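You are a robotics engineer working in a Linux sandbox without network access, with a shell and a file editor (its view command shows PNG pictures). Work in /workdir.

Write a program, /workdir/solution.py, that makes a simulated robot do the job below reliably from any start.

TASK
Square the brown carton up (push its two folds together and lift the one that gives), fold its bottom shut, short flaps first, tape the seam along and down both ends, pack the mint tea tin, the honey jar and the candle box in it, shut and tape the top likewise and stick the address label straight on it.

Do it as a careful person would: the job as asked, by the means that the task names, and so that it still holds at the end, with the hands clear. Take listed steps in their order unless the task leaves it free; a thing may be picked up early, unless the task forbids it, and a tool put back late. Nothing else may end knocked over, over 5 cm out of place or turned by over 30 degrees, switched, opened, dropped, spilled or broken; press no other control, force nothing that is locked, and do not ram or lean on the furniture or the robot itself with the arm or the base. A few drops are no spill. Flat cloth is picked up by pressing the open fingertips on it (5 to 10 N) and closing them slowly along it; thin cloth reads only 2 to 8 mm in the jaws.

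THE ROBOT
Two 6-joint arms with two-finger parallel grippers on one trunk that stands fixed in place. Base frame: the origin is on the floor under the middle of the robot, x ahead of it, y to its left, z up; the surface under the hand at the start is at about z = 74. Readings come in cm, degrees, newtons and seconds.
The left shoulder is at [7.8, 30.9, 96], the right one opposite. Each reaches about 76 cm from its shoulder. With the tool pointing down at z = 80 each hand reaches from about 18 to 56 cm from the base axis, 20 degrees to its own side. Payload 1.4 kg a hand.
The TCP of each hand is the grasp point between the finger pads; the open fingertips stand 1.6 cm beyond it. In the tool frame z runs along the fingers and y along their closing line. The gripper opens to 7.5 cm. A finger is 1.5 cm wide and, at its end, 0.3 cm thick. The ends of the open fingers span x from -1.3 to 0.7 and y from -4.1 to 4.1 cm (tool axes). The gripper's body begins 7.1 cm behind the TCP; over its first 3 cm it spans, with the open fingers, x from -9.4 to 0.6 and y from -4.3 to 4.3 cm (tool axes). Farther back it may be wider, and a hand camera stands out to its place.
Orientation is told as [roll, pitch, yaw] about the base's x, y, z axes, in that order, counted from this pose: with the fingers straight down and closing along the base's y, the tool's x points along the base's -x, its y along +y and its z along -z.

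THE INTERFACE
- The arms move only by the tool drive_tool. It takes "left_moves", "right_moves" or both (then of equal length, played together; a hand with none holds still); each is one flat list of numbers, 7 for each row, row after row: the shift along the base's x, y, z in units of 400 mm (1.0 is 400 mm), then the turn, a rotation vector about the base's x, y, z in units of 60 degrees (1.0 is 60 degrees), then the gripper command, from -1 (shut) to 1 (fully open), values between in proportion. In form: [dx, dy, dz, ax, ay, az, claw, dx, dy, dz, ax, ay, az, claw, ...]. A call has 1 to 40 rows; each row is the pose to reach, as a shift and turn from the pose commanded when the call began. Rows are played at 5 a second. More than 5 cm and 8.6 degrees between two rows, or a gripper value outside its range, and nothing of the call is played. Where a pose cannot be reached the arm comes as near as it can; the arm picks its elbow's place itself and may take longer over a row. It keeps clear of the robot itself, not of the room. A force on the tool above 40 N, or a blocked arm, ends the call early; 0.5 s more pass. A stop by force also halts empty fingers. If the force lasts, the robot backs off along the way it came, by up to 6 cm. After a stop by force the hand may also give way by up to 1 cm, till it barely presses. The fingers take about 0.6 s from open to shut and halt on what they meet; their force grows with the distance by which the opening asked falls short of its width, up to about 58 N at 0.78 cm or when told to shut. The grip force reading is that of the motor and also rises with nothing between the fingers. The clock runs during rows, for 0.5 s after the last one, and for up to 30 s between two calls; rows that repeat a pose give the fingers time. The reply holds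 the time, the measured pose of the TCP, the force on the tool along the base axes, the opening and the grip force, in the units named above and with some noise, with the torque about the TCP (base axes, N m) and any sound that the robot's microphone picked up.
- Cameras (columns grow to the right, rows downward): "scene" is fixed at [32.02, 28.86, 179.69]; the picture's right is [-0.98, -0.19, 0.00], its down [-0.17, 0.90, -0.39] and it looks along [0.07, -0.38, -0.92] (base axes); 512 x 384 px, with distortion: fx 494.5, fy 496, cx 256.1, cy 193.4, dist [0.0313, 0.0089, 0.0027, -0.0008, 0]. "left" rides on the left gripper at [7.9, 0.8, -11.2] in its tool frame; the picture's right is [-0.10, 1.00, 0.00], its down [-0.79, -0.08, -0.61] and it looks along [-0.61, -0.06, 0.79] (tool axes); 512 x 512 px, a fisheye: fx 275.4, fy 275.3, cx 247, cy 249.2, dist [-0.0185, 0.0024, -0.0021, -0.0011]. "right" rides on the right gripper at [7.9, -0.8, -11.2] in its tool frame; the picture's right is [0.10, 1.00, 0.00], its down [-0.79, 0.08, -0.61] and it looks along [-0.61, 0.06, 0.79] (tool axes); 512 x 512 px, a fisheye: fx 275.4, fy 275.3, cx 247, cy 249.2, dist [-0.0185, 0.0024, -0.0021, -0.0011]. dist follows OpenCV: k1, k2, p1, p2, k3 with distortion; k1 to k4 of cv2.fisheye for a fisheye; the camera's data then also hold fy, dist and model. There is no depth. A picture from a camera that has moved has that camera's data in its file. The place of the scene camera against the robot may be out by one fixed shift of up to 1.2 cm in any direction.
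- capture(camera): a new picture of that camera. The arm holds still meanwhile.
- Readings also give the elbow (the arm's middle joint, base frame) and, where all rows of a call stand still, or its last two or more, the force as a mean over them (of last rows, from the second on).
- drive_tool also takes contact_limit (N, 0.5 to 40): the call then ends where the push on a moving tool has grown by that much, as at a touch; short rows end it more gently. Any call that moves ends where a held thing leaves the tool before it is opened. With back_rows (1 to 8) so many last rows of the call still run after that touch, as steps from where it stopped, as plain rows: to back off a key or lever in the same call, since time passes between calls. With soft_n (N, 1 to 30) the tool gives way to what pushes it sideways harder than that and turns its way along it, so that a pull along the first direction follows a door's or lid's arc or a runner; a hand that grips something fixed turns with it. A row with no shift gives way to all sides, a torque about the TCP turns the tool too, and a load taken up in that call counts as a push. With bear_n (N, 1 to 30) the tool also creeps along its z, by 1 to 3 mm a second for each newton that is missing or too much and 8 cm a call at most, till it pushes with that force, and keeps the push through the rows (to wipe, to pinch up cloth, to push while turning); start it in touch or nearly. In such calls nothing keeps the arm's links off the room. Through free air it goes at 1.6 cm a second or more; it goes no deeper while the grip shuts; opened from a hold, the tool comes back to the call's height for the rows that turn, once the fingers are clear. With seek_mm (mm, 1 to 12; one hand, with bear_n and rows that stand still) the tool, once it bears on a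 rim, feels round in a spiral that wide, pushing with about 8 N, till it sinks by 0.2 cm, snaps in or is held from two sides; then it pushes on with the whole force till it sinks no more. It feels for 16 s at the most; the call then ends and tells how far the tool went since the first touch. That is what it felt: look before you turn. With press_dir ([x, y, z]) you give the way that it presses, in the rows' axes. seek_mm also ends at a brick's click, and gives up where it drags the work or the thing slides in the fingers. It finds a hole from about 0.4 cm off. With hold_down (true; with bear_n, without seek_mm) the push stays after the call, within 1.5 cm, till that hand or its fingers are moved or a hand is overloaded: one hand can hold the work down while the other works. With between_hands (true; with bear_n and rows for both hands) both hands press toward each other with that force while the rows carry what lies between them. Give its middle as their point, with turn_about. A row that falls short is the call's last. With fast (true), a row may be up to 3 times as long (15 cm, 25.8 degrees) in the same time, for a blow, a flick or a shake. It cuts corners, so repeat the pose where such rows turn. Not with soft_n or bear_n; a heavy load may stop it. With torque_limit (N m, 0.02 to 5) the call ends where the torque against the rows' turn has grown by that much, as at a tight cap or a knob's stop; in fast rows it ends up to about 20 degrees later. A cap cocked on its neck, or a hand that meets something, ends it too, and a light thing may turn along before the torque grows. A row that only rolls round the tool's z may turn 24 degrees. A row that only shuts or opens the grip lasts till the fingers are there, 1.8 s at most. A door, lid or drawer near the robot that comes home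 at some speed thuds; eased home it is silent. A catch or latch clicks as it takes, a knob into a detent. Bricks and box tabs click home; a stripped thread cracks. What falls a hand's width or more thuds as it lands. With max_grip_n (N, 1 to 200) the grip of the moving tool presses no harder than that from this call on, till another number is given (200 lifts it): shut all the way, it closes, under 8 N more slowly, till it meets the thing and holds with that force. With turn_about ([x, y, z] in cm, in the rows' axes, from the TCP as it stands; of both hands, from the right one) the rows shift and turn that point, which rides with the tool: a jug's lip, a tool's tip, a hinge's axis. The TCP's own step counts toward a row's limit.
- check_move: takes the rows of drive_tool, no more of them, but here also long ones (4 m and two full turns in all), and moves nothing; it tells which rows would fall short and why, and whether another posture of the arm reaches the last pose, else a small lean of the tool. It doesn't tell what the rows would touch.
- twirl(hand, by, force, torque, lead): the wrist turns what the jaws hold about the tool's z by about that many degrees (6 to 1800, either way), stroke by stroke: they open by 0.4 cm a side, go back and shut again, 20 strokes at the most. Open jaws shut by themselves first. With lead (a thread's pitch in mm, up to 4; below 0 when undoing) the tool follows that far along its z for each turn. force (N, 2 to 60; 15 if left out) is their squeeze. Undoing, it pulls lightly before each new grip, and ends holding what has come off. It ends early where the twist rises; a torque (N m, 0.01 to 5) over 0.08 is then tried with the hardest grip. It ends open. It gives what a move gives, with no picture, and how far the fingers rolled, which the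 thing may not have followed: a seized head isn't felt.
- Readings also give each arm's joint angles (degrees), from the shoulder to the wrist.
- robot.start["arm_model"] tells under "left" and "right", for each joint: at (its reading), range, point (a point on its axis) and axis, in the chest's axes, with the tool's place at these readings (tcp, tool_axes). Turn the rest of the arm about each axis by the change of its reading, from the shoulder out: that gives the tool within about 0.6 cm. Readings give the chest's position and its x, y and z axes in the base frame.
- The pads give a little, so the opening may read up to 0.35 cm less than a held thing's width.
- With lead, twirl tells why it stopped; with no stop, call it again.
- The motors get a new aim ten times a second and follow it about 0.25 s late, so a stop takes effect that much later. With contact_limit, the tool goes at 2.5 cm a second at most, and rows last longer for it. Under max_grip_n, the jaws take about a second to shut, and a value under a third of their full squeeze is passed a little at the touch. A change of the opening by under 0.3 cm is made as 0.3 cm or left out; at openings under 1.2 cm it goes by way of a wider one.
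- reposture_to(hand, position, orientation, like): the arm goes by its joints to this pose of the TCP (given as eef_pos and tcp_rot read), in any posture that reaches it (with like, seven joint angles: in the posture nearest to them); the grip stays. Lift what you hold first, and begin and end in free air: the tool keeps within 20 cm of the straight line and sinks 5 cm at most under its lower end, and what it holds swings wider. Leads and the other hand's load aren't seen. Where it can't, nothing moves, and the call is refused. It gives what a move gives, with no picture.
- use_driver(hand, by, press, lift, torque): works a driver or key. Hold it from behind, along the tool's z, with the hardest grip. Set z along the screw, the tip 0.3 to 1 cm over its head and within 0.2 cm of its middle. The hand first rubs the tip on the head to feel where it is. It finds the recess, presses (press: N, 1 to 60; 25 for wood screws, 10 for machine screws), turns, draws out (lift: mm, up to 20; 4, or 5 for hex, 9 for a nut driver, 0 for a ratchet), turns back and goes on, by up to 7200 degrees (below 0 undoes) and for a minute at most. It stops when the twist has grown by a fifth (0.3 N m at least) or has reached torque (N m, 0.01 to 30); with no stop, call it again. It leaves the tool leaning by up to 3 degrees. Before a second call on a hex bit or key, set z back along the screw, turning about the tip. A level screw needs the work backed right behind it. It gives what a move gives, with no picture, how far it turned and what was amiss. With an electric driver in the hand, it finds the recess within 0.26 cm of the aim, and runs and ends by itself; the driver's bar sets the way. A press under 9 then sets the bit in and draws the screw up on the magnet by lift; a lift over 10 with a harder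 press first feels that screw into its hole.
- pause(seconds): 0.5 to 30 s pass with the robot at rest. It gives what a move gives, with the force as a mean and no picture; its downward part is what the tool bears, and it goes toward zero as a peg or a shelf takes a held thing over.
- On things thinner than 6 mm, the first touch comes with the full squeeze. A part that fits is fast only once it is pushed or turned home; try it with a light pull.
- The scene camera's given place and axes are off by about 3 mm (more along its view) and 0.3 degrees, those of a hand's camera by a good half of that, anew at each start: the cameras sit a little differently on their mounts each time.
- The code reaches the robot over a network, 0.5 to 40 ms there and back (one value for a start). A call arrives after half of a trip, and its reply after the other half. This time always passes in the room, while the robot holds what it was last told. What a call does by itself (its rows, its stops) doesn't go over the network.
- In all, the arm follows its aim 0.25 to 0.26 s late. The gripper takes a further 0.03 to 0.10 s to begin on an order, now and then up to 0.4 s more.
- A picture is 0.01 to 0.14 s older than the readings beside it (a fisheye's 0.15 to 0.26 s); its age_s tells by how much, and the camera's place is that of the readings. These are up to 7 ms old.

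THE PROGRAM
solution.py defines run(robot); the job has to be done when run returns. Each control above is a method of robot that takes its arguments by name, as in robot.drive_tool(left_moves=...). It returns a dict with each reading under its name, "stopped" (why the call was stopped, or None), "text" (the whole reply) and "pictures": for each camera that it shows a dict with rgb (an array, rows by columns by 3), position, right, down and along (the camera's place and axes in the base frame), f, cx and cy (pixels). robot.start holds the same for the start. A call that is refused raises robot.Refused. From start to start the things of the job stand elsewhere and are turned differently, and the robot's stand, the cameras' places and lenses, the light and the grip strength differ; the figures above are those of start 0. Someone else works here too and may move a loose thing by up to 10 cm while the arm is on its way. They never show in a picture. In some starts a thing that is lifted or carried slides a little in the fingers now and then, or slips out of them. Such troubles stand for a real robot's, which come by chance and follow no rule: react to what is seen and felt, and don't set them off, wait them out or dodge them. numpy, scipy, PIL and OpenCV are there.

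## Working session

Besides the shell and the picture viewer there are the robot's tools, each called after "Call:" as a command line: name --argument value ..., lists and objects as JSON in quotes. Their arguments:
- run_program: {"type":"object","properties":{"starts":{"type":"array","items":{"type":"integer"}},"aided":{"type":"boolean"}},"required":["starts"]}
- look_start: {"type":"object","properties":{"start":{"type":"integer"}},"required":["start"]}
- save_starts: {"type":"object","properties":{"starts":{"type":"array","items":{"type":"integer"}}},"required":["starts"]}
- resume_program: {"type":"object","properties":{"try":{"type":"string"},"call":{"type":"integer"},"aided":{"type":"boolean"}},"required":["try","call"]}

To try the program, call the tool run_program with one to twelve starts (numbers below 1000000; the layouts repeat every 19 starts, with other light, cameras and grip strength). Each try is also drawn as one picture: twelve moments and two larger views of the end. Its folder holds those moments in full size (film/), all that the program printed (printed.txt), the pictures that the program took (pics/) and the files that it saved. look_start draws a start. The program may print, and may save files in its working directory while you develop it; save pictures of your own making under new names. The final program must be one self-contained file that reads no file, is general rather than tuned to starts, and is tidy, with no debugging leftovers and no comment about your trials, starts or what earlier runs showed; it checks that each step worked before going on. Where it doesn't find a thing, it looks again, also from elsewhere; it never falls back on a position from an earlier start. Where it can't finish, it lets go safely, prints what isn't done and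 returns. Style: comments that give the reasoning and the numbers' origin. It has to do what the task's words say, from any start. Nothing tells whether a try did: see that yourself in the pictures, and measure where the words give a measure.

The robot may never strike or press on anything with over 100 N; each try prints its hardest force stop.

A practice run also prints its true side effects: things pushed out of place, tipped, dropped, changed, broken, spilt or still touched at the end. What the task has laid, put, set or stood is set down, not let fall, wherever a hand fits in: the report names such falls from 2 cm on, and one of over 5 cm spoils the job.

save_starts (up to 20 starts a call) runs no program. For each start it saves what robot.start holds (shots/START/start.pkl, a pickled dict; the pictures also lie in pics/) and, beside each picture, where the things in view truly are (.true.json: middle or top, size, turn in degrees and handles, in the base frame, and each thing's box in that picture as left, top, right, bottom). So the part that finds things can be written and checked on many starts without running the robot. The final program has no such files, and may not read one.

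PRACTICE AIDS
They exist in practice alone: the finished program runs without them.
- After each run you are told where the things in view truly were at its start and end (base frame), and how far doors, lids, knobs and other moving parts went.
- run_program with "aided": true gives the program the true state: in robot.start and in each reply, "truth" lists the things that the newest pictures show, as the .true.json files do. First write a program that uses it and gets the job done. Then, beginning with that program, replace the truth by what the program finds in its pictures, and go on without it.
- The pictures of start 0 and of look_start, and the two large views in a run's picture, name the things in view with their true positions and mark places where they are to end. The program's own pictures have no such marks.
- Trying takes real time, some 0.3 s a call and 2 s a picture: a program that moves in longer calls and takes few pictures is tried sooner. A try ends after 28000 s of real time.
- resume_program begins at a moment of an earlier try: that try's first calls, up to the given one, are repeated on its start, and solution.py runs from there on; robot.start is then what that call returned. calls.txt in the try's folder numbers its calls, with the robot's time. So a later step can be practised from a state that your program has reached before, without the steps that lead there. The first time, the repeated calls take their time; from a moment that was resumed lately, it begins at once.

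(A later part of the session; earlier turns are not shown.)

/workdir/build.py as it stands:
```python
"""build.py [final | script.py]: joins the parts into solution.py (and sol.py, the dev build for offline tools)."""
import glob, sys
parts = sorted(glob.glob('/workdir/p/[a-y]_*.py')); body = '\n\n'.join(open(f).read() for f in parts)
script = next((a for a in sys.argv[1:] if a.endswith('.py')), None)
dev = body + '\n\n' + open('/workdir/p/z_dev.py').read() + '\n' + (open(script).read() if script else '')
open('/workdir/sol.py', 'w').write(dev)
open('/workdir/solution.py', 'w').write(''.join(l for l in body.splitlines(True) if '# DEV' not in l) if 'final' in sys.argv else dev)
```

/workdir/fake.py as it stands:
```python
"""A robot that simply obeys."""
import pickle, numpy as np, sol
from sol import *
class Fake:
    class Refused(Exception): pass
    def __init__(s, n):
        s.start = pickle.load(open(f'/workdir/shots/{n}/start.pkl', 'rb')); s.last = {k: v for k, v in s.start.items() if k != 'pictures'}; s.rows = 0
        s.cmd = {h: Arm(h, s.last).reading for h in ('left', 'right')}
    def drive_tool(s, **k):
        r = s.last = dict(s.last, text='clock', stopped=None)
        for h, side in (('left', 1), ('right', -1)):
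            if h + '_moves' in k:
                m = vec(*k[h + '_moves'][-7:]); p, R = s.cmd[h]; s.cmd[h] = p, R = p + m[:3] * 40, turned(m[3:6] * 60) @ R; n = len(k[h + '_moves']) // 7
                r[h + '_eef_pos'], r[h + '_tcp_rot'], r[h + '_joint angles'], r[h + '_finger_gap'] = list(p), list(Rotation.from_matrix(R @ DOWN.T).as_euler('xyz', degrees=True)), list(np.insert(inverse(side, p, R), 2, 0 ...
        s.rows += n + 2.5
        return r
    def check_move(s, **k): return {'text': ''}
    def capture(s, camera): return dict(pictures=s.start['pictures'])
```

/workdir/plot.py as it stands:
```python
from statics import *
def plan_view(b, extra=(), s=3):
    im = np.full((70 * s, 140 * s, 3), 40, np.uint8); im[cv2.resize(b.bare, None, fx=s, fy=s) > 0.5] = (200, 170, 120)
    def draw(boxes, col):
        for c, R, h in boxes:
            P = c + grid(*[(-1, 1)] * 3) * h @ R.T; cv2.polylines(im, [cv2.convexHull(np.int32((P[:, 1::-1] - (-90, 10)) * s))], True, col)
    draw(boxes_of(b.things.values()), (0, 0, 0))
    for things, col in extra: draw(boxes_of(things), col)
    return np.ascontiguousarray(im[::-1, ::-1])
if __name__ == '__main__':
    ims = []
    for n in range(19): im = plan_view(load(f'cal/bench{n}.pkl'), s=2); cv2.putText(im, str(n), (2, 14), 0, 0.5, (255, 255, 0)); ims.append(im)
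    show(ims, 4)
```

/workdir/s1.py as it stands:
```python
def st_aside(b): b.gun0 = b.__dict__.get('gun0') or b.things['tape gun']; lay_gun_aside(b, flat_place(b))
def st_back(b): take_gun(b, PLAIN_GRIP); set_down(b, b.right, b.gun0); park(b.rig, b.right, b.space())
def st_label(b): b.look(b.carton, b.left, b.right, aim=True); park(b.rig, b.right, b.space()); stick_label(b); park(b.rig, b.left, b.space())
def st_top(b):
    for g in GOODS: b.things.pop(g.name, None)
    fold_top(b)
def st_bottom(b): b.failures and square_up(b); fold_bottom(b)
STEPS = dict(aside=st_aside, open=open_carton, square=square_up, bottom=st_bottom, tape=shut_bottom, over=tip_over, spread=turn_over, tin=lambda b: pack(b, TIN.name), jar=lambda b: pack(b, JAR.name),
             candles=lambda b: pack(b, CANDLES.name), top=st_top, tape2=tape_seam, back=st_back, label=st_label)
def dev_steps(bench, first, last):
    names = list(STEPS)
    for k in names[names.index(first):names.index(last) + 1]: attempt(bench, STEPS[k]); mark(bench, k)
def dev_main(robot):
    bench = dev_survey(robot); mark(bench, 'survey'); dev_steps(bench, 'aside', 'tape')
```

```bash
cd /workdir && cat p/c_plan.py
```

```text
# ---------------------------------------------------------------- clearance and paths

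# The robot's own platform, mast and head, measured in its pictures, and the table.
PLATFORM = box((0, 0, 84), (31.6, 90, 8.4))
BODY = [PLATFORM, box((-4.6, 0, 115), (7, 7, 60)), box((-3, 0, 146), (20, 26, 16))]
ARM_BASES = [box((6, y, 93.5), (10, 10, 11)) for y in (-30, 30)]
TABLE_TOP = box((60, 0, TABLE - 5), (90, 200, 10))
EYE = vec(7.9, 0.8, -11.2)             # the left hand's camera in its tool frame; the right one's is mirrored

# Tool rotations to choose from: every 10 degrees of lean, and every 15 degrees about the fingers.
ROTATIONS = np.array([rz(way) @ ry(-lean) @ rz(roll - way) @ DOWN for lean in range(0, 100, 10)
                      for way in np.arange(0, 360, 360 / max(1, round(30 * sin(lean)))) for roll in range(0, 360, 15)])


def hand_balls(side, gap):
    """Balls (x, y, z, radius) that outline the hand in the tool frame.

    A finger is a wedge: from its end it thickens by 21 degrees on the outside and widens by 55 degrees toward -x.
    """
    rows, half = [], gap / 2
    for back in (0, 1, 2, 3.2, 4.5, 5.9):
        thick, wide = 0.3 + 0.39 * back, 1.1 + 1.45 * back
        rows += [(x, y, 1.6 - back, 0) for x in np.linspace(0.3, 0.3 - wide, 2 + int(back / 2)) for y in (-half - thick, half + thick)]
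        r, cores = (0.9 * thick, [0]) if gap < 1 else (thick / 2, [-half - thick / 2, half + thick / 2])
        rows += [(x, y, 1.6 - back, r) for x in np.linspace(0.3 - r, 0.3 - wide + 1.8 * r, 3) for y in cores if back]
    rails = ((-5.3, max(3.6, half + 1.9)), (-7.5, 3.5))
    rows += [(x, y, z, 0.8) for x in np.linspace(-8.7, -0.3, 5) for z, wide in rails for y in np.linspace(-wide, wide, 5)]
    rows += [(-4.4, 0, z, 3.0) for z in (-10, -12.5, -15, -17.5)]
    rows += [(8.6, 0.8 * side, -12.1, 1.9), (5.2, 0.5 * side, -12, 1.1), (2, 0.3 * side, -11.6, 1.1)]
    return np.array(rows)


def forearm_start(joints, axes):
    """The forearm is cranked: it starts beside the elbow."""
    d = joints[3] - joints[2]
    return joints[3] - (d * cos(ELBOW_BEND) + np.cross(axes[1], d) * sin(ELBOW_BEND)) * cos(ELBOW_BEND)


def wrist_motor(joints, axes):
    """The fifth joint's motor stands out along its axis."""
    return joints[4] + 6.5 * unit(np.cross(joints[4] - joints[3], axes[1]))


def arm_balls(side, q, hand):
    """Centres, for each row of q, and radii of the hand's balls and of 13 more along the arm, the upper arm's last."""
    p, R, joints, axes = chain(side, q)
    crank = forearm_start(joints, axes)
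    links = [wrist_motor(joints, axes), joints[4], joints[3]]
    links += [joints[3] + (crank - joints[3]) * t for t in (0.17, 0.34, 0.5, 0.67, 0.84)]
    links += [joints[2] + (joints[1] - joints[2]) * t for t in (0.2, 0.4, 0.6)] + [joints[2], crank]
    centres = np.concatenate([p[:, None] + hand[:, :3] @ R.transpose(0, 2, 1), np.stack(links, 1)], 1)
    return centres, np.r_[hand[:, 3], 3.6, 3.8, 4.6, 4.8, [4.2] * 7, 6, 6]


def link_boxes(side, q, gap, shift=0):
    p, R, joints, axes = chain(side, q)
    crank, motor = forearm_start(joints, axes), wrist_motor(joints, axes)
    hand = (((-1.5, 0, 0.1), (4, gap + 2, 3)), ((-3.5, 0, -3), (8, gap + 5, 3)), ((-4.5, 0, -6.4), (10, max(9, gap + 5.7), 4)),
            ((-4.4, 0, -14), (6, 6, 10)), ((6, 0.8 * side, -12), (8, 3.5, 3.5)))
    boxes = [box(p + R @ vec(*centre), size, R) for centre, size in hand]
    boxes += [bar(joints[3], joints[4], 6.5, axes[1]), bar(joints[4], motor, 6.4, axes[1]), bar(crank, joints[3], 8, axes[1]),
              bar(joints[1], joints[2], 7.5, axes[1]), box((joints[2] + crank) / 2, (10, 10, 15), frame(crank - joints[2], axes[1]))]
    return [(centre + shift, axes, half) for centre, axes, half in boxes]


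@dataclass
class Space:
    """What an arm has to keep clear of."""
    things: list
    work: list = ()        # what the fingertips are to touch: the nearer to them, the less room is asked for
    guarded: list = ()     # the other arm as the robot believes it to stand, which its own guard goes by

    def plus(self, things=(), work=()):
        return Space([*self.things, *things], [*self.work, *work], self.guarded)

    def beside(self, arm, q=None, gap=None):
        """The same with this arm standing in it."""
        q, gap = arm.aim if q is None else q, arm.grip if gap is None else gap
        p, R = arm.pose_at(q)
        held = [box(p + R @ ball[:3], [1.8 * ball[3]] * 3, R) for ball in arm.held]
        return Space([*self.things, *link_boxes(arm.side, arm.true(q), gap, arm.shift), *held], self.work,
                     [*self.guarded, *link_boxes(arm.side, q, gap)])


def clearance(arm, q, gap, space):
    """The least distance between the arm and the things in space, for each row of q."""
    q, bare = np.atleast_2d(q), hand_balls(arm.side, gap)
    hand = np.vstack([bare, arm.held])
    centres, radii = arm_balls(arm.side, arm.true(q), hand)
    centres += arm.shift
    room = box_distance(centres, space.things) - radii
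    if len(space.work):
        far = np.r_[norm(np.c_[hand[:, 0], abs(hand[:, 1]) - gap / 2, hand[:, 2]] - TIP), [30] * 13]
        near = box_distance(centres, space.work) - radii + 0.3 * (far < 3)
        room = np.minimum(room, np.where(far < 1.5, 9, near * np.maximum(1, 10 / np.maximum(far, 1))))
    centres, radii = arm_balls(arm.side, q, bare)
    # check_move shows that the guard steps in at up to 1.5 cm from the other arm and 0.7 cm from the body.
    guard = (box_distance(centres, space.guarded) - radii).min(1) - 1.5
    body = (box_distance(centres[:, :-5], BODY + ARM_BASES) - radii[:-5]).min(1) - 0.7
    return np.minimum(room.min(1), np.minimum(guard, body))


def strain(margin, room=2.0):
    """Cost of a posture: nothing with 12 degrees to the joints' limits and 2 cm of room."""
    return np.where(margin < 1, 999, np.maximum(2 - margin / 6, 0) ** 2 + 9 * np.maximum(2 - room, 0) ** 2)


def posture_cost(arm, p, R, gap, space, wish=0, room=2.0, keep=300):
    """The cost of each pose, on top of wish. Clearance is dear, so all but the most promising are ruled out."""
    q, margin = arm.solve(p, R)
    cost = strain(margin) + wish
    best = np.argsort(cost)[:keep]
    total = cost + 999
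    total[best] = cost[best] + 9 * np.maximum(room - clearance(arm, q[best], gap, space), 0) ** 2
    if len(q) == 1: print('      m %.0f c %.1f' % (margin[0], clearance(arm, q, gap, space)[0]), end='')  # DEV
    return total


def best_pose(arm, points, rotations, gap, space, wish=0, above=3.0):
    """Of these poses of the fingertips, the one that fits best, also on the way down to it."""
    p, R = tip_at(points, rotations)
    wish = wish + strain(arm.solve(p + above * Z, R)[1])
    cost = posture_cost(arm, p + above * Z, R, gap, space, posture_cost(arm, p, R, gap, space, wish, keep=2000))
    k = cost.argmin()
    print('  hand pose', arm.name, R[k, :, 2] * 10, '%.0f' % cost[k])  # DEV
    if cost[k] > 500:
        raise Trouble(f'the {arm.name} arm cannot reach {p[k].round()}')
    return p[k], R[k]


def thread(arm, stages, gap=0, stiff=1.0, keep=400):
    """Picks one pose of each stage (positions, rotations, costs, space) so that all fit and the joints move little.

    Returns the poses and their total cost.
    """
    layers = []
    for positions, rotations, costs, space in stages:
        positions = np.broadcast_to(positions, (len(rotations), 3))
        q, margin = arm.solve(positions, rotations)
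        costs = costs + 0 * margin
        ok = np.flatnonzero(margin >= 1)
        if not len(ok):
            raise Trouble(f'the {arm.name} arm cannot reach {positions[0].round()}')
        # Clearance is dear, so it is reckoned for a random share of the candidates when there are very many.
        ok = ok[np.argsort(strain(margin[ok]) + costs[ok] + RANDOM.uniform(0, 2, len(ok)))[:4 * keep]]
        cost = strain(margin[ok], clearance(arm, q[ok], gap, space)) + costs[ok]
        best = np.argsort(cost)[:keep]
        ok, cost, back = ok[best], cost[best], None
        if layers:
            q0, cost0 = layers[-1][2:4]
            ways = cost0 + stiff * (dot(q[ok], q[ok])[:, None] + dot(q0, q0) - 2 * q[ok] @ q0.T) / 900
            back, cost = ways.argmin(1), cost + ways.min(1)
        layers.append((positions[ok], rotations[ok], q[ok], cost, back))
    k = layers[-1][3].argmin()
    total, poses = layers[-1][3][k], []
    for positions, rotations, _, _, back in layers[::-1]:
        poses.append((positions[k], rotations[k]))
        k = None if back is None else back[k]
    return poses[::-1], total


def blend(keys, rotations):
    """A function that interpolates the rotations given at these values of its argument."""
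    if len(keys) == 1:
        return lambda key: rotations[0]
    order = np.argsort(keys)
    slerp = Slerp(vec(*keys)[order], Rotation.from_matrix(np.array(rotations)[order]))
    return lambda key: slerp(np.clip(key, min(keys), max(keys))).as_matrix()


def plan_tips(rig, paths, keys, space_at, choices=None, gap=0, stiff=3.0):
    """Chooses how the hands stand while their fingertips follow {arm: function of a key}.

    choices: {arm: function of a key that gives the rotations to choose from}. Returns {arm: function from a key to a pose}.
    """
    chosen = {}
    for arm in list(paths) * len(paths):      # two hands take turns, each making way for the other
        other, stages = rig.other(arm), []
        for i, key in enumerate(keys):
            point, space = paths[arm](key), space_at(arm, key)
            if other in chosen:
                space = space.beside(other, other.solve(*chosen[other][i])[0], gap)
            elif other in paths:
                way = unit(unit((paths[other](key) - point) * (1, 1, 0)) + 0.7 * other.side * Y)
                space = space.plus([box((paths[other](key) + point) / 2 + 19 * way, (40, 60, 60), frame(Z, way))])
            else:
                space = space.beside(other)
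            rotations = choices[arm](key) if choices else ROTATIONS
            stages.append((point - rotations @ TIP, rotations, 0, space))
        chosen[arm], cost = thread(arm, stages, gap, stiff)
        print('  tips', arm.name, 'cost %.0f' % cost, [np.round(R[:, 2], 2).tolist() for _, R in (chosen[arm][0], chosen[arm][-1])])  # DEV

    def poses(arm):
        rotation = blend(keys, [R for _, R in chosen[arm]])
        return lambda key: tip_at(paths[arm](key), rotation(key))

    return {arm: poses(arm) for arm in paths}


def backed(pose, by):
    """The pose drawn back along the fingers."""
    return pose[0] - pose[1][..., 2] * by, pose[1]


def raised(pose, by):
    return pose[0] + Z * by, pose[1]


def joint_line(side, q0, q1, step, turn):
    """Postures on the straight line in joint space, no farther apart than this at the tool."""
    p, R = forward(side, q0 + np.linspace(0, 1, 9)[:, None] * (q1 - q0))
    longest = max(norm(np.diff(p, axis=0)).max() / step, norm(rotvec(R[1:] @ R[:-1].transpose(0, 2, 1))).max() / turn)
    count = max(1, math.ceil(8 * longest))
    return q0 + np.arange(1, count + 1)[:, None] / count * (q1 - q0)


def find_path(arm, q0, q1, gap, space, upright, room):
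    """Postures to pass on the way to q1, found by growing a tree of free lines from each end until they meet.

    upright: a direction in the tool frame that is to stay within 40 degrees of up.
    """
    ends = np.array([q0, q1])
    end_room, end_places = clearance(arm, ends, gap, space), forward(arm.side, ends)[0]
    if end_room[1] < -1:
        raise Trouble(f'there is no room for the {arm.name} arm')

    def advance(a, b):
        """The postures on the line from a to b as far as it is free, and whether that is all of it."""
        q = joint_line(arm.side, a, b, 1.5, 4)
        # Where an end lies close to something, the room asked for grows with the distance from that end.
        needed = np.minimum((end_room - 0.25 + 0.15 * norm(forward(arm.side, q)[0][:, None] - end_places)).min(1), room)
        level = np.full(len(q), True) if upright is None else (arm.pose_at(q)[1] @ upright)[:, 2] > cos(40)
        for i in range(0, len(q), 12):
            free = level[i:i + 12] & (clearance(arm, q[i:i + 12], gap, space) >= needed[i:i + 12])
            if not free.all():
                return q[:i + free.argmin()], False
        return q, True

    def grow(tree, q):
        """A tree is a list of paths from its end. Extends the path that comes nearest to q."""
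        path = min(tree, key=lambda path: norm((path[-1] - q) * (2, 2, 2, 1, 1, 0.5)))
        line, there = advance(path[-1], q)
        if there or len(line) > 1:
            tree.append(path + [line[-1 if there else -2]])
        return there

    trees = [[q0]], [[q1]]
    met = grow(trees[0], q1)
    trees[1].append([q1, q1])
    for i in range(1200):
        if met:
            break
        own, other = trees[i % 2], trees[1 - i % 2]
        p, R = arm.pose_at(own[RANDOM.integers(len(own))][-1])
        spread = RANDOM.uniform(0.5, 4)
        via, margin = arm.solve(p + spread * (RANDOM.normal(0, 2, 3) + Z * RANDOM.uniform(0, 4) - R[:, 2] * RANDOM.uniform(0, 3)),
                                turned(RANDOM.normal(0, 7 * spread, 3)) @ R)
        count = len(own)
        if margin > 2 and abs(via[4] - 90) < 80:
            grow(own, via)
        met = len(own) > count and grow(other, own[-1][-1])
    if not met:
        raise Trouble(f'no free way for the {arm.name} arm')
    rest, path = trees[0][-1][1:] + trees[1][-1][-2::-1], [q0]
    while rest:
        k = next((k for k in range(len(rest) - 1, 0, -1) if advance(path[-1], rest[k])[1]), 0)
        path, rest = path + [rest[k]], rest[k + 1:]
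    return path[1:]


def travel(rig, arm, pose, space, gap=None, upright=None, hold=1):
    """Takes an arm through free air to a pose."""
    q, margin = arm.solve(*pose)
    if margin < -1:
        raise Trouble(f'the {arm.name} arm cannot reach {pose[0].round()}')
    arm.grip, arm.trim = arm.grip if gap is None else gap, np.zeros(6)
    for room in (2, 3.5, 5):
        path = find_path(arm, arm.aim, q, max(arm.grip, arm.gap), space.beside(rig.other(arm)), upright, room)
        postures = np.vstack([joint_line(arm.side, a, b, 3.5, 7) for a, b in zip([arm.aim] + path, path)] + [q] * hold)
        try:
            return rig.play({arm: [(posture, NO_FORCE) for posture in postures]})
        except Unreachable:
            if room == 5:
                raise


def back_off(rig, arm, space, far=6):
    """Frees a hand that may be touching something, by the short straight move that gains the most room."""
    space = space.beside(rig.other(arm))
    if clearance(arm, arm.q, arm.grip, space) < 3:
        p, R = arm.pose
        ways = unit(RANDOM.normal(0, 0.7, (120, 3)) - R[:, 2] + Z / 2)
        postures = [np.clip(arm.solve(p + ways * far * share, np.tile(R, (120, 1, 1)))[0], Q_MIN + 3, Q_MAX - 3) for share in (0.15, 0.4, 0.7, 1)]
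        best = np.argmax(sum(clearance(arm, q, arm.grip, space) - 99 * (arm.margin(q) < -9) for q in postures) - 4 * ways @ R[:, 2])
        rig.play({arm: [(arm.q, NO_FORCE)] + [(q[best], NO_FORCE) for q in postures]})


def park(rig, arm, space):
    """Takes an arm out to its own side, high over the table and out of the other's way."""
    travel(rig, arm, arm.pose_at(vec(-35, -10, 98, 72, 90, 0)), space, gap=0)
```

```bash
cd /workdir && cat p/f_see.py p/z_dev.py; cat t2.py
```

```text
# ---------------------------------------------------------------- seeing

def hidden(eye, points, boxes):
    """Whether a box stands between the eye and each point. The boxes count as a little smaller than they are."""
    start = points + unit(eye - points) * 0.3
    blocked = np.zeros(points.shape[:-1], bool)
    for centre, R, half in boxes:
        a, way = (start - centre) @ R, (eye - start) @ R + 1e-9
        reach = np.sign(way) * np.maximum(half - 0.3, 0.02)
        blocked |= np.maximum(((-reach - a) / way).max(-1), 0) < np.minimum(((reach - a) / way).min(-1), 1)
    return blocked


class View:
    """A picture prepared for fitting models to it."""

    def __init__(self, camera, rig):
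        self.camera = camera
        self.free = self.free_of_robot(rig)
        rgb = camera.rgb.astype(np.float32)
        # The table, which fills most of the picture, gives the camera's brightness and colour cast.
        light = np.log(cv2.GaussianBlur(rgb, (0, 0), 1) + 12) @ np.float32([[1 / 3, 1, 0], [1 / 3, -1, 1], [1 / 3, 0, -1]])
        table = camera.project(grid(range(28, 58, 2), range(-60, 30, 2), [TABLE]))[None]
        table = self.read(light, table)[self.read(self.free, table) > 0.9]
        self.tint = light - np.float32(np.median(table[table[:, 1] > 0.15] if len(table) > 30 else light[self.free > 0], 0))
        # Edges as vectors of twice their angle, so that opposite gradients add up and grain cancels out.
        smooth = np.sqrt(cv2.GaussianBlur(rgb, (0, 0), 0.8))
        gx, gy = cv2.Sobel(smooth, -1, 1, 0), cv2.Sobel(smooth, -1, 0, 1)
        energy = (gx * gx + gy * gy).sum(-1)
        scale = self.free / (energy + cv2.GaussianBlur(energy, (0, 0), 2) + 4 * np.median(energy[self.free > 0]))
        self.edges = np.dstack([(gy * gy - gx * gx).sum(-1) * scale, -2 * (gx * gy).sum(-1) * scale])
        self.blurred = {}

    def free_of_robot(self, rig):
        camera = self.camera
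        mask = camera.mask.copy()
        boxes = BODY[1:] if camera.name == 'scene' else []
        for arm in rig.arms:
            q, gap = camera.postures[arm.name]
            if arm.name == camera.name:
                # Each finger moves about 22 pixels for each cm that it opens.
                for half, side in ((GRIPPER_OUTLINE[:8], 1), (GRIPPER_OUTLINE[8:], -1)):
                    cv2.fillConvexPoly(mask, cv2.convexHull(np.int32([*half, *(half + (side * 11 * gap, 0))])), 0) if gap > 1 else None
            else:
                boxes = boxes + link_boxes(arm.side, arm.true(q), gap, arm.shift)
        for centre, R, half in boxes:
            corners = centre + grid(*[(-1, 0, 1)] * 3) * (half + 0.5) @ R.T
            ahead = unit(corners - camera.p) @ camera.R[:, 2] > 0.2
            if ahead.sum() > 2:
                cv2.fillConvexPoly(mask, cv2.convexHull(np.int32(camera.project(corners[ahead]))), 0)
        return np.float32(cv2.erode(mask, np.ones((5, 5)), borderValue=0) > 0)

    @staticmethod
    def read(picture, pixels):
        return cv2.remap(picture, pixels.astype(np.float32), None, cv2.INTER_LINEAR)

    def sees(self, points, boxes):
        return self.read(self.free, self.camera.project(points)[None])[0] * ~hidden(self.camera.p, points, boxes)

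    def edge_match(self, points, directions, blur):
        """About 1 where the picture has an edge at the point and along the direction, about 0 in grain."""
        if blur not in self.blurred:
            self.blurred[blur] = cv2.GaussianBlur(self.edges, (0, 0), blur) * (1.3 + 0.5 * blur)
        pixels = self.camera.project(points)
        way = unit(self.camera.project(points + directions * 0.1) - pixels + 1e-6)
        found = self.read(self.blurred[blur], pixels)
        return found[..., 0] * (way[..., 0] ** 2 - way[..., 1] ** 2) + found[..., 1] * 2 * way[..., 0] * way[..., 1]

    def tint_match(self, points, tints):
        pixels = self.camera.project(points)
        off = (self.read(self.tint, pixels) - tints) / TINT_SPREAD
        free = self.read(self.free, pixels)
        return np.exp(-dot(off, off) / 2) * free, free


def colour_score(views, thing):
    if not thing.spots:
        return 0
    points = thing.placed(np.vstack(list(thing.spots.values())))
    tints = np.vstack([[TINTS[name]] * len(own) for name, own in thing.spots.items()])
    match, seen = sum(np.array(view.tint_match(points, tints)) for view in views)
    return (match / (seen + 1)).mean(-1)


def edge_score(views, model, boxes, blur, samples):
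    """A function that tells for an array of models how well the edges are found that are in sight as this one stands.

    A score of 0.5 means that most of them are.
    """
    seen = np.array([view.sees(model.edges()[0], boxes + model.boxes()) > 0.9 for view in views])
    pick = np.random.default_rng(0).permutation(np.flatnonzero(seen.any(0)))[:samples]
    seen = seen[:, pick]

    def score(models):
        points, directions = np.broadcast_arrays(*models.edges(pick))
        found = [view.edge_match(points[:, own], directions[:, own], blur).sum(1) for view, own in zip(views, seen) if own.any()]
        return sum(found, np.zeros(len(points))) / max(seen.sum(), 12)

    return score


def vary(model, reach, score, tries):
    """The model with the fields named in reach changed, by no more than that, so that its score is highest."""
    now, span = vec(*[getattr(model, name) for name in reach]), vec(*reach.values())
    best, least = search(lambda x: -score(replace(model, **dict(zip(reach, x.T)))), now - span, now + span, tries, 3)
    return replace(model, **dict(zip(reach, best))), -least


def locate(views, model, far, turn, others=(), **more):
    """Finds a thing within far cm and turn degrees of where the model has it; more: other fields to fit, and by how much.

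    Returns the fitted model and its score.
    """
    boxes, guesses = boxes_of(others), [model]
    radius = norm((model.edges()[0] - model.at())[:, :2]).max()
    if far > 2:
        steps, turns = np.arange(-far, far, 1.3), np.linspace(-turn, turn, 1 + 2 * round(turn * radius / 90))
        places = grid(model.x + steps, model.y + steps, model.yaw + turns)
        by_edges, scores = edge_score(views, model, boxes, 5, 50), []
        for part in np.array_split(places, 1 + len(places) // 3000):
            models = replace(model, x=part[:, 0], y=part[:, 1], yaw=part[:, 2])
            # A thing does not stand in another one: the tin's lid is as golden as the jar's.
            scores.append((colour_score(views, models) if model.spots else by_edges(models)) - (box_distance(models.at(0, 0, 4), boxes) < 1))
        scores, guesses = np.concatenate(scores), []
        # Creases and print look much like edges, so the best few places all get a closer look.
        for _ in range(2 if model.spots else 5):
            x, y, yaw = places[scores.argmax()]
            guesses.append(replace(model, x=x, y=y, yaw=yaw))
            scores[norm(places[:, :2] - (x, y)) < 3] = -9
    reach, fits = dict(x=2, y=2, yaw=min(turn, 200 / radius), **more), []
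    for guess in guesses:
        points = guess.edges()[0]
        near = sorted(views, key=lambda view: -view.sees(points, boxes).mean() / norm(view.camera.p - guess.at()))[:6]
        by_edges = edge_score(near, guess, boxes, 3.5, 70)
        guess = vary(guess, reach, lambda models: by_edges(models) + colour_score(near, models) / 2, 700)[0]
        guess, score = vary(guess, {name: span * 0.3 for name, span in reach.items()}, edge_score(near, guess, boxes, 2, 120), 150)
        fits.append((score + colour_score(near, replace(guess, x=vec(guess.x))), guess, near))
    _, model, near = max(fits, key=lambda fit: fit[0])
    return vary(model, {name: span * 0.12 for name, span in reach.items()}, edge_score(near, model, boxes, 1, 400), 100)


def flap_angle(views, carton, name, low, high):
    """The angle in this range at which the pictures show the flap's edges best, and its score."""
    panel = 4 + (SHORT + LONG).index(name)
    angles = np.arange(low, high + 1, 1.5)
    points, directions = replace(carton, **{name: angles}).edges(CARTON_MARKS[:, 0] == panel)
    boxes = [solid for i, solid in enumerate(carton.boxes()) if i != panel]
    found = seen = 0
    for view in views:
        weights = view.sees(points.reshape(-1, 3), boxes).reshape(len(angles), -1)
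        found, seen = found + (view.edge_match(points, directions, 1.5) * weights).sum(1), seen + weights.sum(1)
    score = found / np.maximum(seen, 0.5 * len(views) * points.shape[1])
    # Where the pictures show little, the angle that was expected is the likelier one.
    best = (score + 0.12 * np.exp(-((angles - getattr(carton, name)) / 15) ** 2)).argmax()
    return angles[best], score[best]
# ---------------------------------------------------------------- DEV ONLY
import re, pickle, sys, time, contextlib, traceback, os
np.set_printoptions(precision=1, suppress=True, linewidth=200)
class Dev:
    n = 0; truth = {}; fresh = {}; pics = []; calls = 0; reply = {'text': ''}
def note_truth(reply):
    Dev.fresh = {t['name'].replace('brown carton ', ''): t for t in reply.get('truth', [])}; Dev.truth.update(Dev.fresh)
def fmt(v, d=1): return ' '.join(f'{x:.{d}f}' for x in v)
def flaps_text():
    T = Dev.fresh; sh = lambda k: ''.join(w[0].upper() if w == 'back' else w[0] for w in k.split()[:2])
    out = [f"{sh(k)}={t['now']:.0f}" for k, t in sorted(T.items(), key=lambda k: k[0].split()[1:]) if 'now' in t and 'flap' in k and abs(t['now']) > 1.5 and not ('bottom' in k and abs(t['now'] - 90) < 0.5)]
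    for k in ('left wall', 'right wall', 'back wall'):
        if k in T: out.append('th=%.0f' % (T[k]['now'] if k[0] != 'b' else 180 - T[k]['now'])); break
    if 'brown carton' in T: t = T['brown carton']; out.append(f"{fmt(t['centre'])} y{t['yaw']:.0f} t{t['tilt']}")
    return ' '.join(out)
class Spy:
    def __init__(s, robot): Dev.last = robot.start; s.r = robot; s.start = robot.start; s.Refused = robot.Refused; note_truth(robot.start)
    def __getattr__(s, k):
        def call(**kw):
            r = getattr(s.r, k)(**kw); Dev.n += 1
            if k != 'check_move': note_truth(r); Dev.reply = r
            if k == 'drive_tool': Dev.last = r
            return r
        return call
_drive, _capture = Rig.drive, Rig.capture
def drive(self, part, options):
    try: _drive(self, part, options)
    except Unreachable as e: Dev.reply = dict(Dev.last, text='', stopped='UNREACHABLE ' + re.sub(r'(, \d+)+|; another.*', '', str(e))); raise
    finally:
        extra = [l for l in Dev.reply['text'].split('\n') if not l.startswith(('clock', 'left_', 'right_', 'chest', 'left joints', 'right joints'))]
        print(f'[{Dev.n}]', ' | '.join(f"{a.name[0]} {fmt(a.goal[0] + a.goal[1] @ TIP)} e {fmt(a.lag)} F {fmt(Dev.reply[a.name + '_force'], 0)}" + (f' gap {a.gap}' if abs(a.gap - a.grip) > 0.15 else '') for a in part[0]), '|', flaps_text(), *(['!!', Dev.reply['stopped'], *extra] if extra or Dev.reply['stopped'] else []))
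def capture(self, name):
    c = _capture(self, name); c.truth = dict(Dev.truth); c.fresh = set(Dev.fresh); c.n = Dev.n; Dev.pics.append(c); return c
Rig.drive, Rig.capture = drive, capture
class Pickler(pickle.Pickler):
    def persistent_id(s, o):
        if isinstance(o, Spy): return 'robot'
        if isinstance(o, type) and o.__name__ in globals() and globals()[o.__name__] is o and o.__module__ == __name__: return 'class:' + o.__name__
def save(obj, path):
    with open(path, 'wb') as f: Pickler(f).dump(obj)
def load(path, robot=None):
    with open(path, 'rb') as f:
        u = pickle.Unpickler(f); u.persistent_load = lambda k: robot if k == 'robot' else globals()[k[6:]]; return u.load()
def resume(robot, pattern):
    import glob
    def off(f):
        b = load(f, robot)[0]; return sum(norm(a.reading[0] - robot.start[a.name + '_eef_pos']) for a in b.rig.arms)
    f = min(glob.glob('/workdir/runs/' + pattern), key=off); print('RESUME', f, off(f)); bench, Dev.n, Dev.truth = load(f, robot); Dev.start = int(re.search(r'start(\d+)', f)[1])
    return bench
TRUE = {'mint tea tin': ('mint tea tin', 0, 90), 'honey jar': ('honey jar', 0, 1e-3), 'candle box': ('candle box', 0, 180), 'tray': ('gift tray', 0, 180), 'label': ('address label', 90, 360), 'tape gun': ('red tape gun', 0, 360)}
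def true_carton(T):
    for a, b in (('left wall', 'right wall'), ('brown carton', 'back wall')):
        if a in T and b in T and 'brown carton' in T: return (vec(*T[a]['centre']) + T[b]['centre']) / 2, T['brown carton']['yaw']
def error_of(t, T):
    if t.name == 'carton':
        c = true_carton(T)
        if c: return vec(*(t.at() - c[0]), wrap(t.yaw - c[1], 180))
    elif t.name in TRUE and TRUE[t.name][0] in T:
        k, dy, period = TRUE[t.name]; return vec(t.x - T[k]['centre'][0], t.y - T[k]['centre'][1], 0, wrap(t.yaw - T[k]['yaw'] - dy, period))
def report(bench, model, found, score, fits):
    e = error_of(found, Dev.truth); g = getattr(bench, 'gauge', 0)
    print('  LOOK', found.name, fmt((found.x, found.y, found.yaw)), ('skew %.0f' % found.skew if found.name == 'carton' else ''), 'moved', fmt((found.x - model.x, found.y - model.y, found.yaw - model.yaw)), 'score %.2f' % score, *['(%.2f)' % f[1] for f in fits[1:]], 'err', '?' if e is None else fmt(e - g))
    for c in Dev.pics[-len(bench.views):]: c.found = found
def mark(bench, name):
    views, bench.views = bench.views, []; save((bench, Dev.n, Dev.truth), f'state_{name}.pkl'); bench.views = views
    print('MARK', name, 'call', Dev.n, 'cpu %.0f' % time.process_time(), 'clock', Dev.reply.get('clock') if isinstance(Dev.reply, dict) else '')
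def dev_survey(robot):
    rig = Rig(robot); cameras = calibration_views(rig); fit_rig(rig, cameras); bench = Bench(rig)
    bench.find_all(cameras + bench.survey_pictures())
    E = {k: error_of(t, Dev.truth) for k, t in bench.things.items()}; E = {k: e for k, e in E.items() if e is not None}
    bench.gauge = np.median(list(E.values()), 0) * (1, 1, 0, 0) if E else 0
    print('gauge', bench.gauge, *[f'| {k[:3]} {fmt(e - bench.gauge)}' for k, e in E.items()])
    return bench
def run(robot):
    t = time.time()
    with open('out.txt', 'w', buffering=1) as f, contextlib.redirect_stdout(f):
        try: dev_main(Spy(robot))
        except Exception: traceback.print_exc(file=f); sys.stderr.write('EXC\n')
    for c in Dev.pics: c.rgb = c.mask = None
    save(Dev.pics, 'pics.pkl'); print('wall', round(time.time() - t), 'cpu', round(time.process_time()))
def true_roller(bench):
    T = Dev.fresh; g = T.get('red tape gun'); c = bench.carton
    pair = next(((a, b) for a, b in (('left wall', 'right wall'), ('brown carton', 'back wall')) if a in T and b in T), None)
    if g is None or 'brown carton' not in T: return None
    R = rz(c.yaw + wrap(T['brown carton']['yaw'] - c.yaw, 180))
    if pair: mid = (vec(*T[pair[0]]['centre']) + T[pair[1]]['centre']) / 2
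    else: d = vec(*T['brown carton']['centre']); s = np.sign((c.at() - d) @ R[:, 1]); mid = d + R @ vec(0.35, 7.63 * s, 0)
    G = bench.right.pose[1] @ WORK_GRIP.T; a = unit(vec(*g['centre']) - g['handles'][0]); b = G @ unit(vec(9.36, 1.75, 0))
    return (vec(*g['centre']) + turned(np.degrees(np.cross(b, a))) @ G @ vec(14, -4.9, 0) - mid) @ R
def show_roller(bench, want, at, aside):
    t = true_roller(bench); G = bench.carton.R.T @ bench.right.pose[1] @ WORK_GRIP.T
    h = ' '.join(l[7:] for l in Dev.reply['text'].split('\n') if l.startswith('heard'))
    print(f'<{Dev.n}>', fmt(want), '| is', fmt(at), 'lean %.0f' % np.degrees(np.arctan2(-G[2, 0], G[0, 0])), 'aside %.1f' % aside, '| true', '?' if t is None else fmt(t), h, re.sub('th=.*|[lr]b=[0-9]+ ', '', flaps_text()))
from dry import *
import copy, re, traceback
sol.check_tape = lambda b: None; sol.flaps_text = lambda: ''; sol.flap_angle = lambda v, c, n, a, b: (getattr(c, n), 1); Obey.pause = lambda s, **k: None
ims = []; V = '-v' in sys.argv; last = next((a for a in sys.argv[1:] if a in STEPS), 'label')
for n in [int(a) for a in sys.argv[1:] if a.isdigit()]:
    b = bench_of(n); t0 = time.process_time(); b0 = copy.copy(b); b0.things = dict(b.things); shown = []; out = io.StringIO()
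    def mk(b, k):
        print('MARK', k, '%.0f' % (time.process_time() - t0))
        if k in ('open', 'square', 'spread'): shown.append(([b.things['tape gun'], b.carton], {'open': (255, 0, 0), 'square': (0, 0, 255), 'spread': (0, 140, 0)}[k]))
    sol.mark = mk
    with contextlib.redirect_stdout(out):
        try: dev_steps(b, 'aside', last)
        except Trouble as e: print('!!', e, [f.name for f in traceback.extract_tb(e.__traceback__)][2:])
    L = out.getvalue().splitlines()
    if V: print('\n'.join(l for l in L if 'FLAPS' not in l and 'roller' not in l))
    else:
        s = ''; cur = {}
        for l in L:
            if l.startswith('  tips'): w = l.split(); cur[w[1]] = w[3]
            elif l.startswith('  place'): s += ' @' + ','.join(x.split('.')[0] for x in l.split()[-5:-2]) + '(%.0f)' % float(l.split()[-1])
            elif re.search(r' (hand|pack|label) .*\] ', l): s += ' ' + l.split()[-1]
            elif l.startswith('MARK'): s += (' ' + '/'.join(cur.values()) if cur else '') + ' ' + l.split()[1][:4] + '|'; cur = {}
            elif l.strip().startswith('!!'): s += ' ' + l
        print(n, '%.0fs' % (time.process_time() - t0), s, flush=True)
    ims.append(plan_view(b0, shown, 2))
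show(ims, 4)
```

```bash
cd /workdir && grep -h SIGHT runs/09[4-9]*/out.txt runs/10*/out.txt | head -30; cat data.py | head -60; cat dry.py; cat q3.py
```

```text
  SIGHT 16.6 -0.1 11.8 [16.3  0.4 12.4] 0.539939989880883
  SIGHT 16.0 0.1 12.2 [16.   0.4 11.9] 0.35118586234510163
  SIGHT 16.3 -0.1 12.1 [15.5  0.2 11.7] 0.32652997228665326
  SIGHT 16.1 -0.1 11.8 [15.5 -0.2 12. ] -0.11313858418801474
  SIGHT 16.3 0.2 12.1 [16.3  0.2 11.8] 0.05810284195696061
  SIGHT 16.6 1.7 12.3 [17.2  2.7 12. ] 1.0086746167243077
  SIGHT 25.7 -1.2 12.1 [25.1  0.1 12. ] 1.329464655380348
from sol import *
import glob, json
def rundir(n): return f'/workdir/runs/{79 if n < 10 else 80:03d}_start{n}'
def calib(n): return load(f'/workdir/cal/{n}.pkl')
def show(ims, cols, path='v/a.png', scale=1):
    ims = [np.clip(i, 0, 255).astype(np.uint8) for i in ims]; ims = [np.dstack([i] * 3) if i.ndim == 2 else i for i in ims]
    h, w = max(i.shape[0] for i in ims), max(i.shape[1] for i in ims); rows = -(-len(ims) // cols); out = np.zeros((rows * h, cols * w, 3), np.uint8)
    for k, i in enumerate(ims): out[k // cols * h:k // cols * h + i.shape[0], k % cols * w:k % cols * w + i.shape[1]] = i
    if scale != 1: out = cv2.resize(out, None, fx=scale, fy=scale, interpolation=cv2.INTER_AREA if scale < 1 else cv2.INTER_CUBIC)
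    cv2.imwrite(path, out[..., ::-1])
def pictures(run, state=None):
    d = glob.glob(f'/workdir/runs/{run}')[0]; cams = load(d + '/pics.pkl')
    files = sorted(f for f in glob.glob(d + '/pics/*.png') if '/000_' not in f)[-len(cams):]
    for c, f in zip(cams, files):
        assert c.name in f, (c.name, f)
        c.rgb = cv2.imread(f)[..., ::-1].copy(); c.file = f[f.rindex('/') + 1:-4]; c.mask = HAND_MASK if c.fisheye else np.full(c.rgb.shape[:2], 255, np.uint8)
    return {c.file: c for c in cams}
def dots(im, c, pts, col=(0, 255, 0), k=1):
    for p in c.project(pts): cv2.circle(im, tuple(int(v) for v in (p + 0.5) * k), 2, col, -1)
    return im
"""dry runs: a robot that obeys and eyes that see what is expected"""
from plot import *
import sol, io, contextlib
from fake import Fake
class Obey(Fake):
    def __init__(s, rig):
        s.start = {}; s.rows = 0; s.cmd = {a.name: a.command for a in rig.arms}; s.last = {}; s.rig = rig
        for a in rig.arms:
            s.last.update({a.name + '_force': [0, 0, 0], a.name + '_finger_gap': a.gap})
    def drive_tool(s, **k):
        for a in s.rig.arms: k.setdefault(a.name + '_moves', [0] * 6 + [a.grip / 3.75 - 1])
        r = Fake.drive_tool(s, **k)
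        for a in s.rig.arms:
            if a.grip == 0: r[a.name + '_finger_gap'] = s.width(a, k)
        return r
    def width(s, a, k):
        if 'max_grip_n' in k: s.__dict__[a.name] = {200: 2.17, 30: 0.3, 20: 4.8, 15: 0.05}[k['max_grip_n']]
        elif a.gap > 2.5 and not len(a.held): s.__dict__[a.name] = 0
        return s.__dict__.get(a.name, 0)
def look(self, model, *arms, aim=False, **k):
    if aim:
        for a in arms: self.view(a, model.at(), self.space(model.name).plus(model.boxes()), Z + 0.5 * Y * a.side)
    self.doubts = []; return self.note(model)
Bench.look = look; Rig.capture = lambda s, n: None; Rig.settle = lambda s, a: None; Rig.drive = sol._drive; Arm.lead = lambda s, q, h, p: 0 * q
def bench_of(n):
    b = load(f'cal/bench{n}.pkl'); b.rig.robot = Obey(b.rig); b.views = []; b.doubts = []; b.failures = 0; b.left.cargo = b.right.cargo = None
    j, c, t = b.things['honey jar'], b.things['candle box'], b.things['mint tea tin']; b.note(replace(TRAY, x=j.x, y=j.y, yaw=math.degrees(math.atan2(c.y - t.y, c.x - t.x))))
    return b
from dry import *
import sys
b=bench_of(0); L,R=b.left,b.right
for a in (L,R): a.offsets=np.zeros(6); a.shift=np.zeros(3)
END=[(-11,6.3,38),(-13,5,37),(-12.4,-1,36),(-12.4,-1,54)]
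TOP=[(2,6.3,95),(-4,6.3,70)]
C=grid((-9,-6,-3,0,4),(5.3,), range(-120, 31, 15), range(12, 76, 12), range(0, 360, 30))
def both(c,P):
    sp=Space(BODY+[TABLE_TOP]); tot=0
    for u,w,lean in [(14,-2.5,125),(12.4,5,120)]+END:
        q,m=R.solve(*gun_pose(c,u,w,lean)); tot+=min(99,strain(m)+9*max(0,2-clearance(R,q,2.2,Space(BODY))[0])**2)
    if tot>30: return '  --  '
    sp=sp.plus(work=c.boxes())
    for u,w,lean in P: sp=sp.beside(R,R.solve(*gun_pose(c,u,w,lean))[0],2.2)
    u,v,way,lean,turn=C.T
    p,Rm=tip_at(c.at(0,0,5.15)+u[:,None]*c.R[:,0]+v[:,None]*c.R[:,1], c.R @ rz(way) @ ry(-lean) @ rz(turn) @ DOWN)
    q,m=L.solve(p,Rm); ok=np.flatnonzero(m>3); ok=RANDOM.permutation(ok)[:500]
    cl=clearance(L,q[ok],0,sp); k=ok[cl.argmax()]
    return '%2.0f/%-3.0f'%(min(tot,99),cl.max()*10)
for g in (22,26,30):
  sol.WORK_GRIP = ry(-g) @ rz(180) @ DOWN; R.held=np.c_[(GUN_BALLS[:, :3] - HANDLE) @ sol.WORK_GRIP, GUN_BALLS[:, 3]]
  for under,P,ys,yaws in ((0,TOP+END,(-15,-19,-23),(-52,-56,-60,-64)),(90,TOP+END,(-12,-15,-18),(-50,-54,-58,-62))):
    for yaw in yaws:
      print(g,under,yaw,' | '.join(' '.join(both(Carton(x,y,yaw,under=under,near=90,far=90,left=90,right=90),P) for x in (35,37,39,41)) for y in ys),flush=True)
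```

```bash
cd /workdir && grep -h '^<' runs/101_start2/out.txt | head -60; cat lr.sh lo.sh sm.sh
```

```text
<295> 15.0 -2.8 | is 15.4 -0.7 -2.7 lean 124 aside 0.2 | true 15.3 -0.5 -3.0  fb=91 Bb=89 ft=2 
<296> 12.9 -2.0 | is 13.0 -0.2 -1.0 lean 123 aside 0.1 | true 13.1 -0.2 -1.4  fb=91 Bb=89 ft=2 
<297> 12.4 -1.0 | is 12.4 -0.4 -0.1 lean 124 aside 0.1 | true 12.7 -0.1 -0.4  fb=91 Bb=89 ft=2 
<298> 12.4 0.5 | is 12.2 -0.4 1.6 lean 123 aside 0.1 | true 12.7 -0.4 1.1 rip fb=91 Bb=89 ft=2 
<299> 12.4 2.2 | is 12.1 -0.5 3.5 lean 121 aside 0.2 | true 12.8 -0.4 2.9  fb=91 Bb=89 ft=2 
<300> 12.4 4.0 | is 12.0 -0.4 5.2 lean 119 aside 0.3 | true 12.7 -0.3 4.7 rip fb=91 Bb=89 ft=2 
<301> 12.2 6.6 | is 12.0 -0.7 7.6 lean 110 aside 0.5 | true 12.3 -0.6 7.1  fb=91 Bb=89 ft=2 
<302> 10.8 7.2 | is 10.7 -0.5 8.4 lean 103 aside 0.6 | true 10.8 -0.6 8.1  fb=91 Bb=89 ft=2 
<303> 9.5 6.3 | is 9.3 -1.0 6.8 lean 98 aside 0.9 | true 9.5 -1.0 6.4  fb=91 Bb=89 ft=2 
<304> 8.0 6.3 | is 7.6 -0.7 6.7 lean 99 aside 1.1 | true 7.7 -0.5 6.4  fb=91 ft=2 
<305> 5.0 6.3 | is 4.7 -0.5 6.6 lean 99 aside 1.3 | true 5.1 -0.2 6.3 rip fb=91 Bb=90 ft=2 
<306> 2.0 6.3 | is 2.1 -0.3 6.6 lean 98 aside 1.2 | true 2.2 -0.1 6.4 rip fb=91 Bb=90 ft=2 
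<312> -1.0 6.3 | is -1.2 -0.7 6.6 lean 91 aside 1.5 | true -1.1 0.1 6.3 rip Bb=90 fb=91 ft=4 
<313> -4.0 6.3 | is -3.6 -0.7 6.6 lean 84 aside 1.7 | true -3.4 0.1 6.3 rip Bb=90 fb=91 Bt=-2 ft=4 
<314> -6.5 6.3 | is -5.5 -0.5 6.7 lean 74 aside 1.7 | true -5.4 0.2 6.3 rip Bb=90 fb=91 Bt=-2 ft=4 
<315> -9.0 6.3 | is -7.2 -0.2 6.8 lean 65 aside 1.7 | true -7.3 0.5 6.3 rip Bb=90 fb=91 Bt=-2 ft=4 
<316> -10.5 6.5 | is -9.2 0.8 7.7 lean 58 aside 1.0 | true -9.2 1.5 7.2  Bb=90 fb=91 Bt=-2 ft=4 
<317> -12.5 7.2 | is -11.1 0.3 8.8 lean 46 aside 0.6 | true -11.0 1.0 8.3  Bb=90 fb=91 Bt=-2 ft=4 
<318> -14.3 6.8 | is -12.8 -0.1 8.8 lean 36 aside 0.4 | true -12.5 0.8 8.5  Bb=90 fb=91 Bt=-2 ft=4 
<319> -14.3 4.0 | is -12.4 -0.2 6.6 lean 35 aside 0.3 | true -12.2 0.6 6.2  Bb=90 fb=90 Bt=-2 ft=4 
<320> -12.4 3.6 | is -7.6 -1.2 8.2 lean 26 aside 0.8 | true -7.5 -0.2 7.9  Bb=90 fb=90 Bt=-2 ft=4 
<321> -12.4 3.0 | is -6.1 -1.2 8.2 lean 21 aside 1.3 | true -6.0 -0.6 7.9  Bb=90 fb=90 Bt=-2 ft=4 
<322> -12.4 0.5 | is -5.7 -1.1 6.6 lean 20 aside 1.8 | true -5.5 -0.4 6.3  Bb=90 fb=90 Bt=-2 ft=4 
<323> -12.4 -2.0 | is -4.5 -1.3 6.4 lean 15 aside 2.0 | true -4.1 -0.6 6.5 rip Bb=90 fb=90 Bt=-2 ft=4 
<324> -12.4 -2.0 | is -3.5 -1.2 6.4 lean 23 aside 2.0 | true -3.1 -0.8 6.3  Bb=90 fb=90 Bt=-2 ft=4 
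<325> -12.4 -2.0 | is -1.1 -1.5 6.3 lean 34 aside 2.0 | true -0.7 -1.2 6.3 rip Bb=90 fb=90 Bt=-2 ft=4 
<326> -13.9 -1.2 | is -4.9 -0.0 6.3 lean 39 aside 1.8 | true -4.0 0.3 6.4 rip Bb=90 fb=90 Bt=-2 ft=4 
<327> -15.5 -0.5 | is -7.9 0.6 6.4 lean 41 aside 1.2 | true -7.2 0.9 6.3  Bb=90 fb=90 Bt=-2 ft=4 
<328> -15.8 2.7 | is -12.7 0.9 6.0 lean 55 aside 0.5 | true -12.3 1.6 5.6 rip Bb=91 fb=90 Bt=-2 ft=4 
<329> -16.2 5.8 | is -13.6 -0.3 7.6 lean 59 aside 0.4 | true -13.3 0.4 7.2  Bb=91 fb=90 Bt=-2 ft=4 
<330> -16.5 9.0 | is -13.8 -0.5 10.7 lean 62 aside 0.5 | true -13.8 0.3 10.3  Bb=91 fb=90 Bt=-2 ft=4 
#!/bin/bash
# lr.sh RUN START FROMCALL TOCALL [STEP]: the log between two calls
awk -v a=$3 -v b=$4 -v s=${5:-1} '/^\[[0-9]+\]/{n=substr($1,2,length($1)-2)+0; k++; if (k%s && !/!!/) next} n>=a && n<=b' runs/$(printf %03d $1)_start$2/out.txt | sed -E "$([ -z "$M" ] && echo 's/      m -?[0-9]+ c -?[0-9.]+//g;') s/ F -?[0-9]+ -?[0-9]+ -?[0-9]+/$([ -n "$F" ] && echo '&')/g" | cut -c1-${W:-180}
#!/bin/bash
# lo.sh RUN START [FROM] [TO]: the log from/to a pattern
python3 - "$@" <<'PY'
import sys,re,glob,os
r,s=sys.argv[1:3]; L=open(glob.glob(f'/workdir/runs/{int(r):03d}_start{s}/out.txt')[0]).read().splitlines()
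a=sys.argv[3] if len(sys.argv)>3 else 'MARK survey'; i=next((k for k,l in enumerate(L) if a in l),0); L=L[i:]
if len(sys.argv)>4: j=next((k for k,l in enumerate(L) if sys.argv[4] in l and k),len(L)); L=L[:j+1]
out=[]; tb=[]
for l in L:
    if l.startswith('  File'): tb.append(l.split()[-1]); continue
    if l.startswith('Traceback') or (tb and l.startswith('    ')): continue
    if tb: l=l+' '+'>'.join(tb[2:]); tb=[]
    l=re.sub(r'      m -?\d+ c -?[\d.]+','',l) if not os.environ.get('M') else l
    if os.environ.get('Q') and l.startswith('[') and '!!' not in l: continue
    out.append(l[:int(os.environ.get('W',190))])
print('\n'.join(out[-int(os.environ.get('N',200)):]))
PY
#!/bin/bash
# sm.sh RUN [STARTS]: marks and retries
r=$(printf %03d $1); shift
for d in $(ls -d runs/${r}_start* | sort -V); do s=${d##*start}; if [ $# -gt 0 ] && [[ ! " $* " =~ " $s " ]]; then continue; fi
echo "== $s: $(grep -a "^MARK" $d/out.txt | awk '{printf "%s:%s ", $2, $4}')"
awk '/^\[[0-9]+\]/{n=$1} /^MARK/{m=$2} /RETRY|Error|^NOT DONE/{print "   ", m, n, substr($0, 1, 250)}' $d/out.txt | sed 's/  !! RETRY//; s/hand out of reach, approached as far as the arm can//' | head -${H:-8}
done
```

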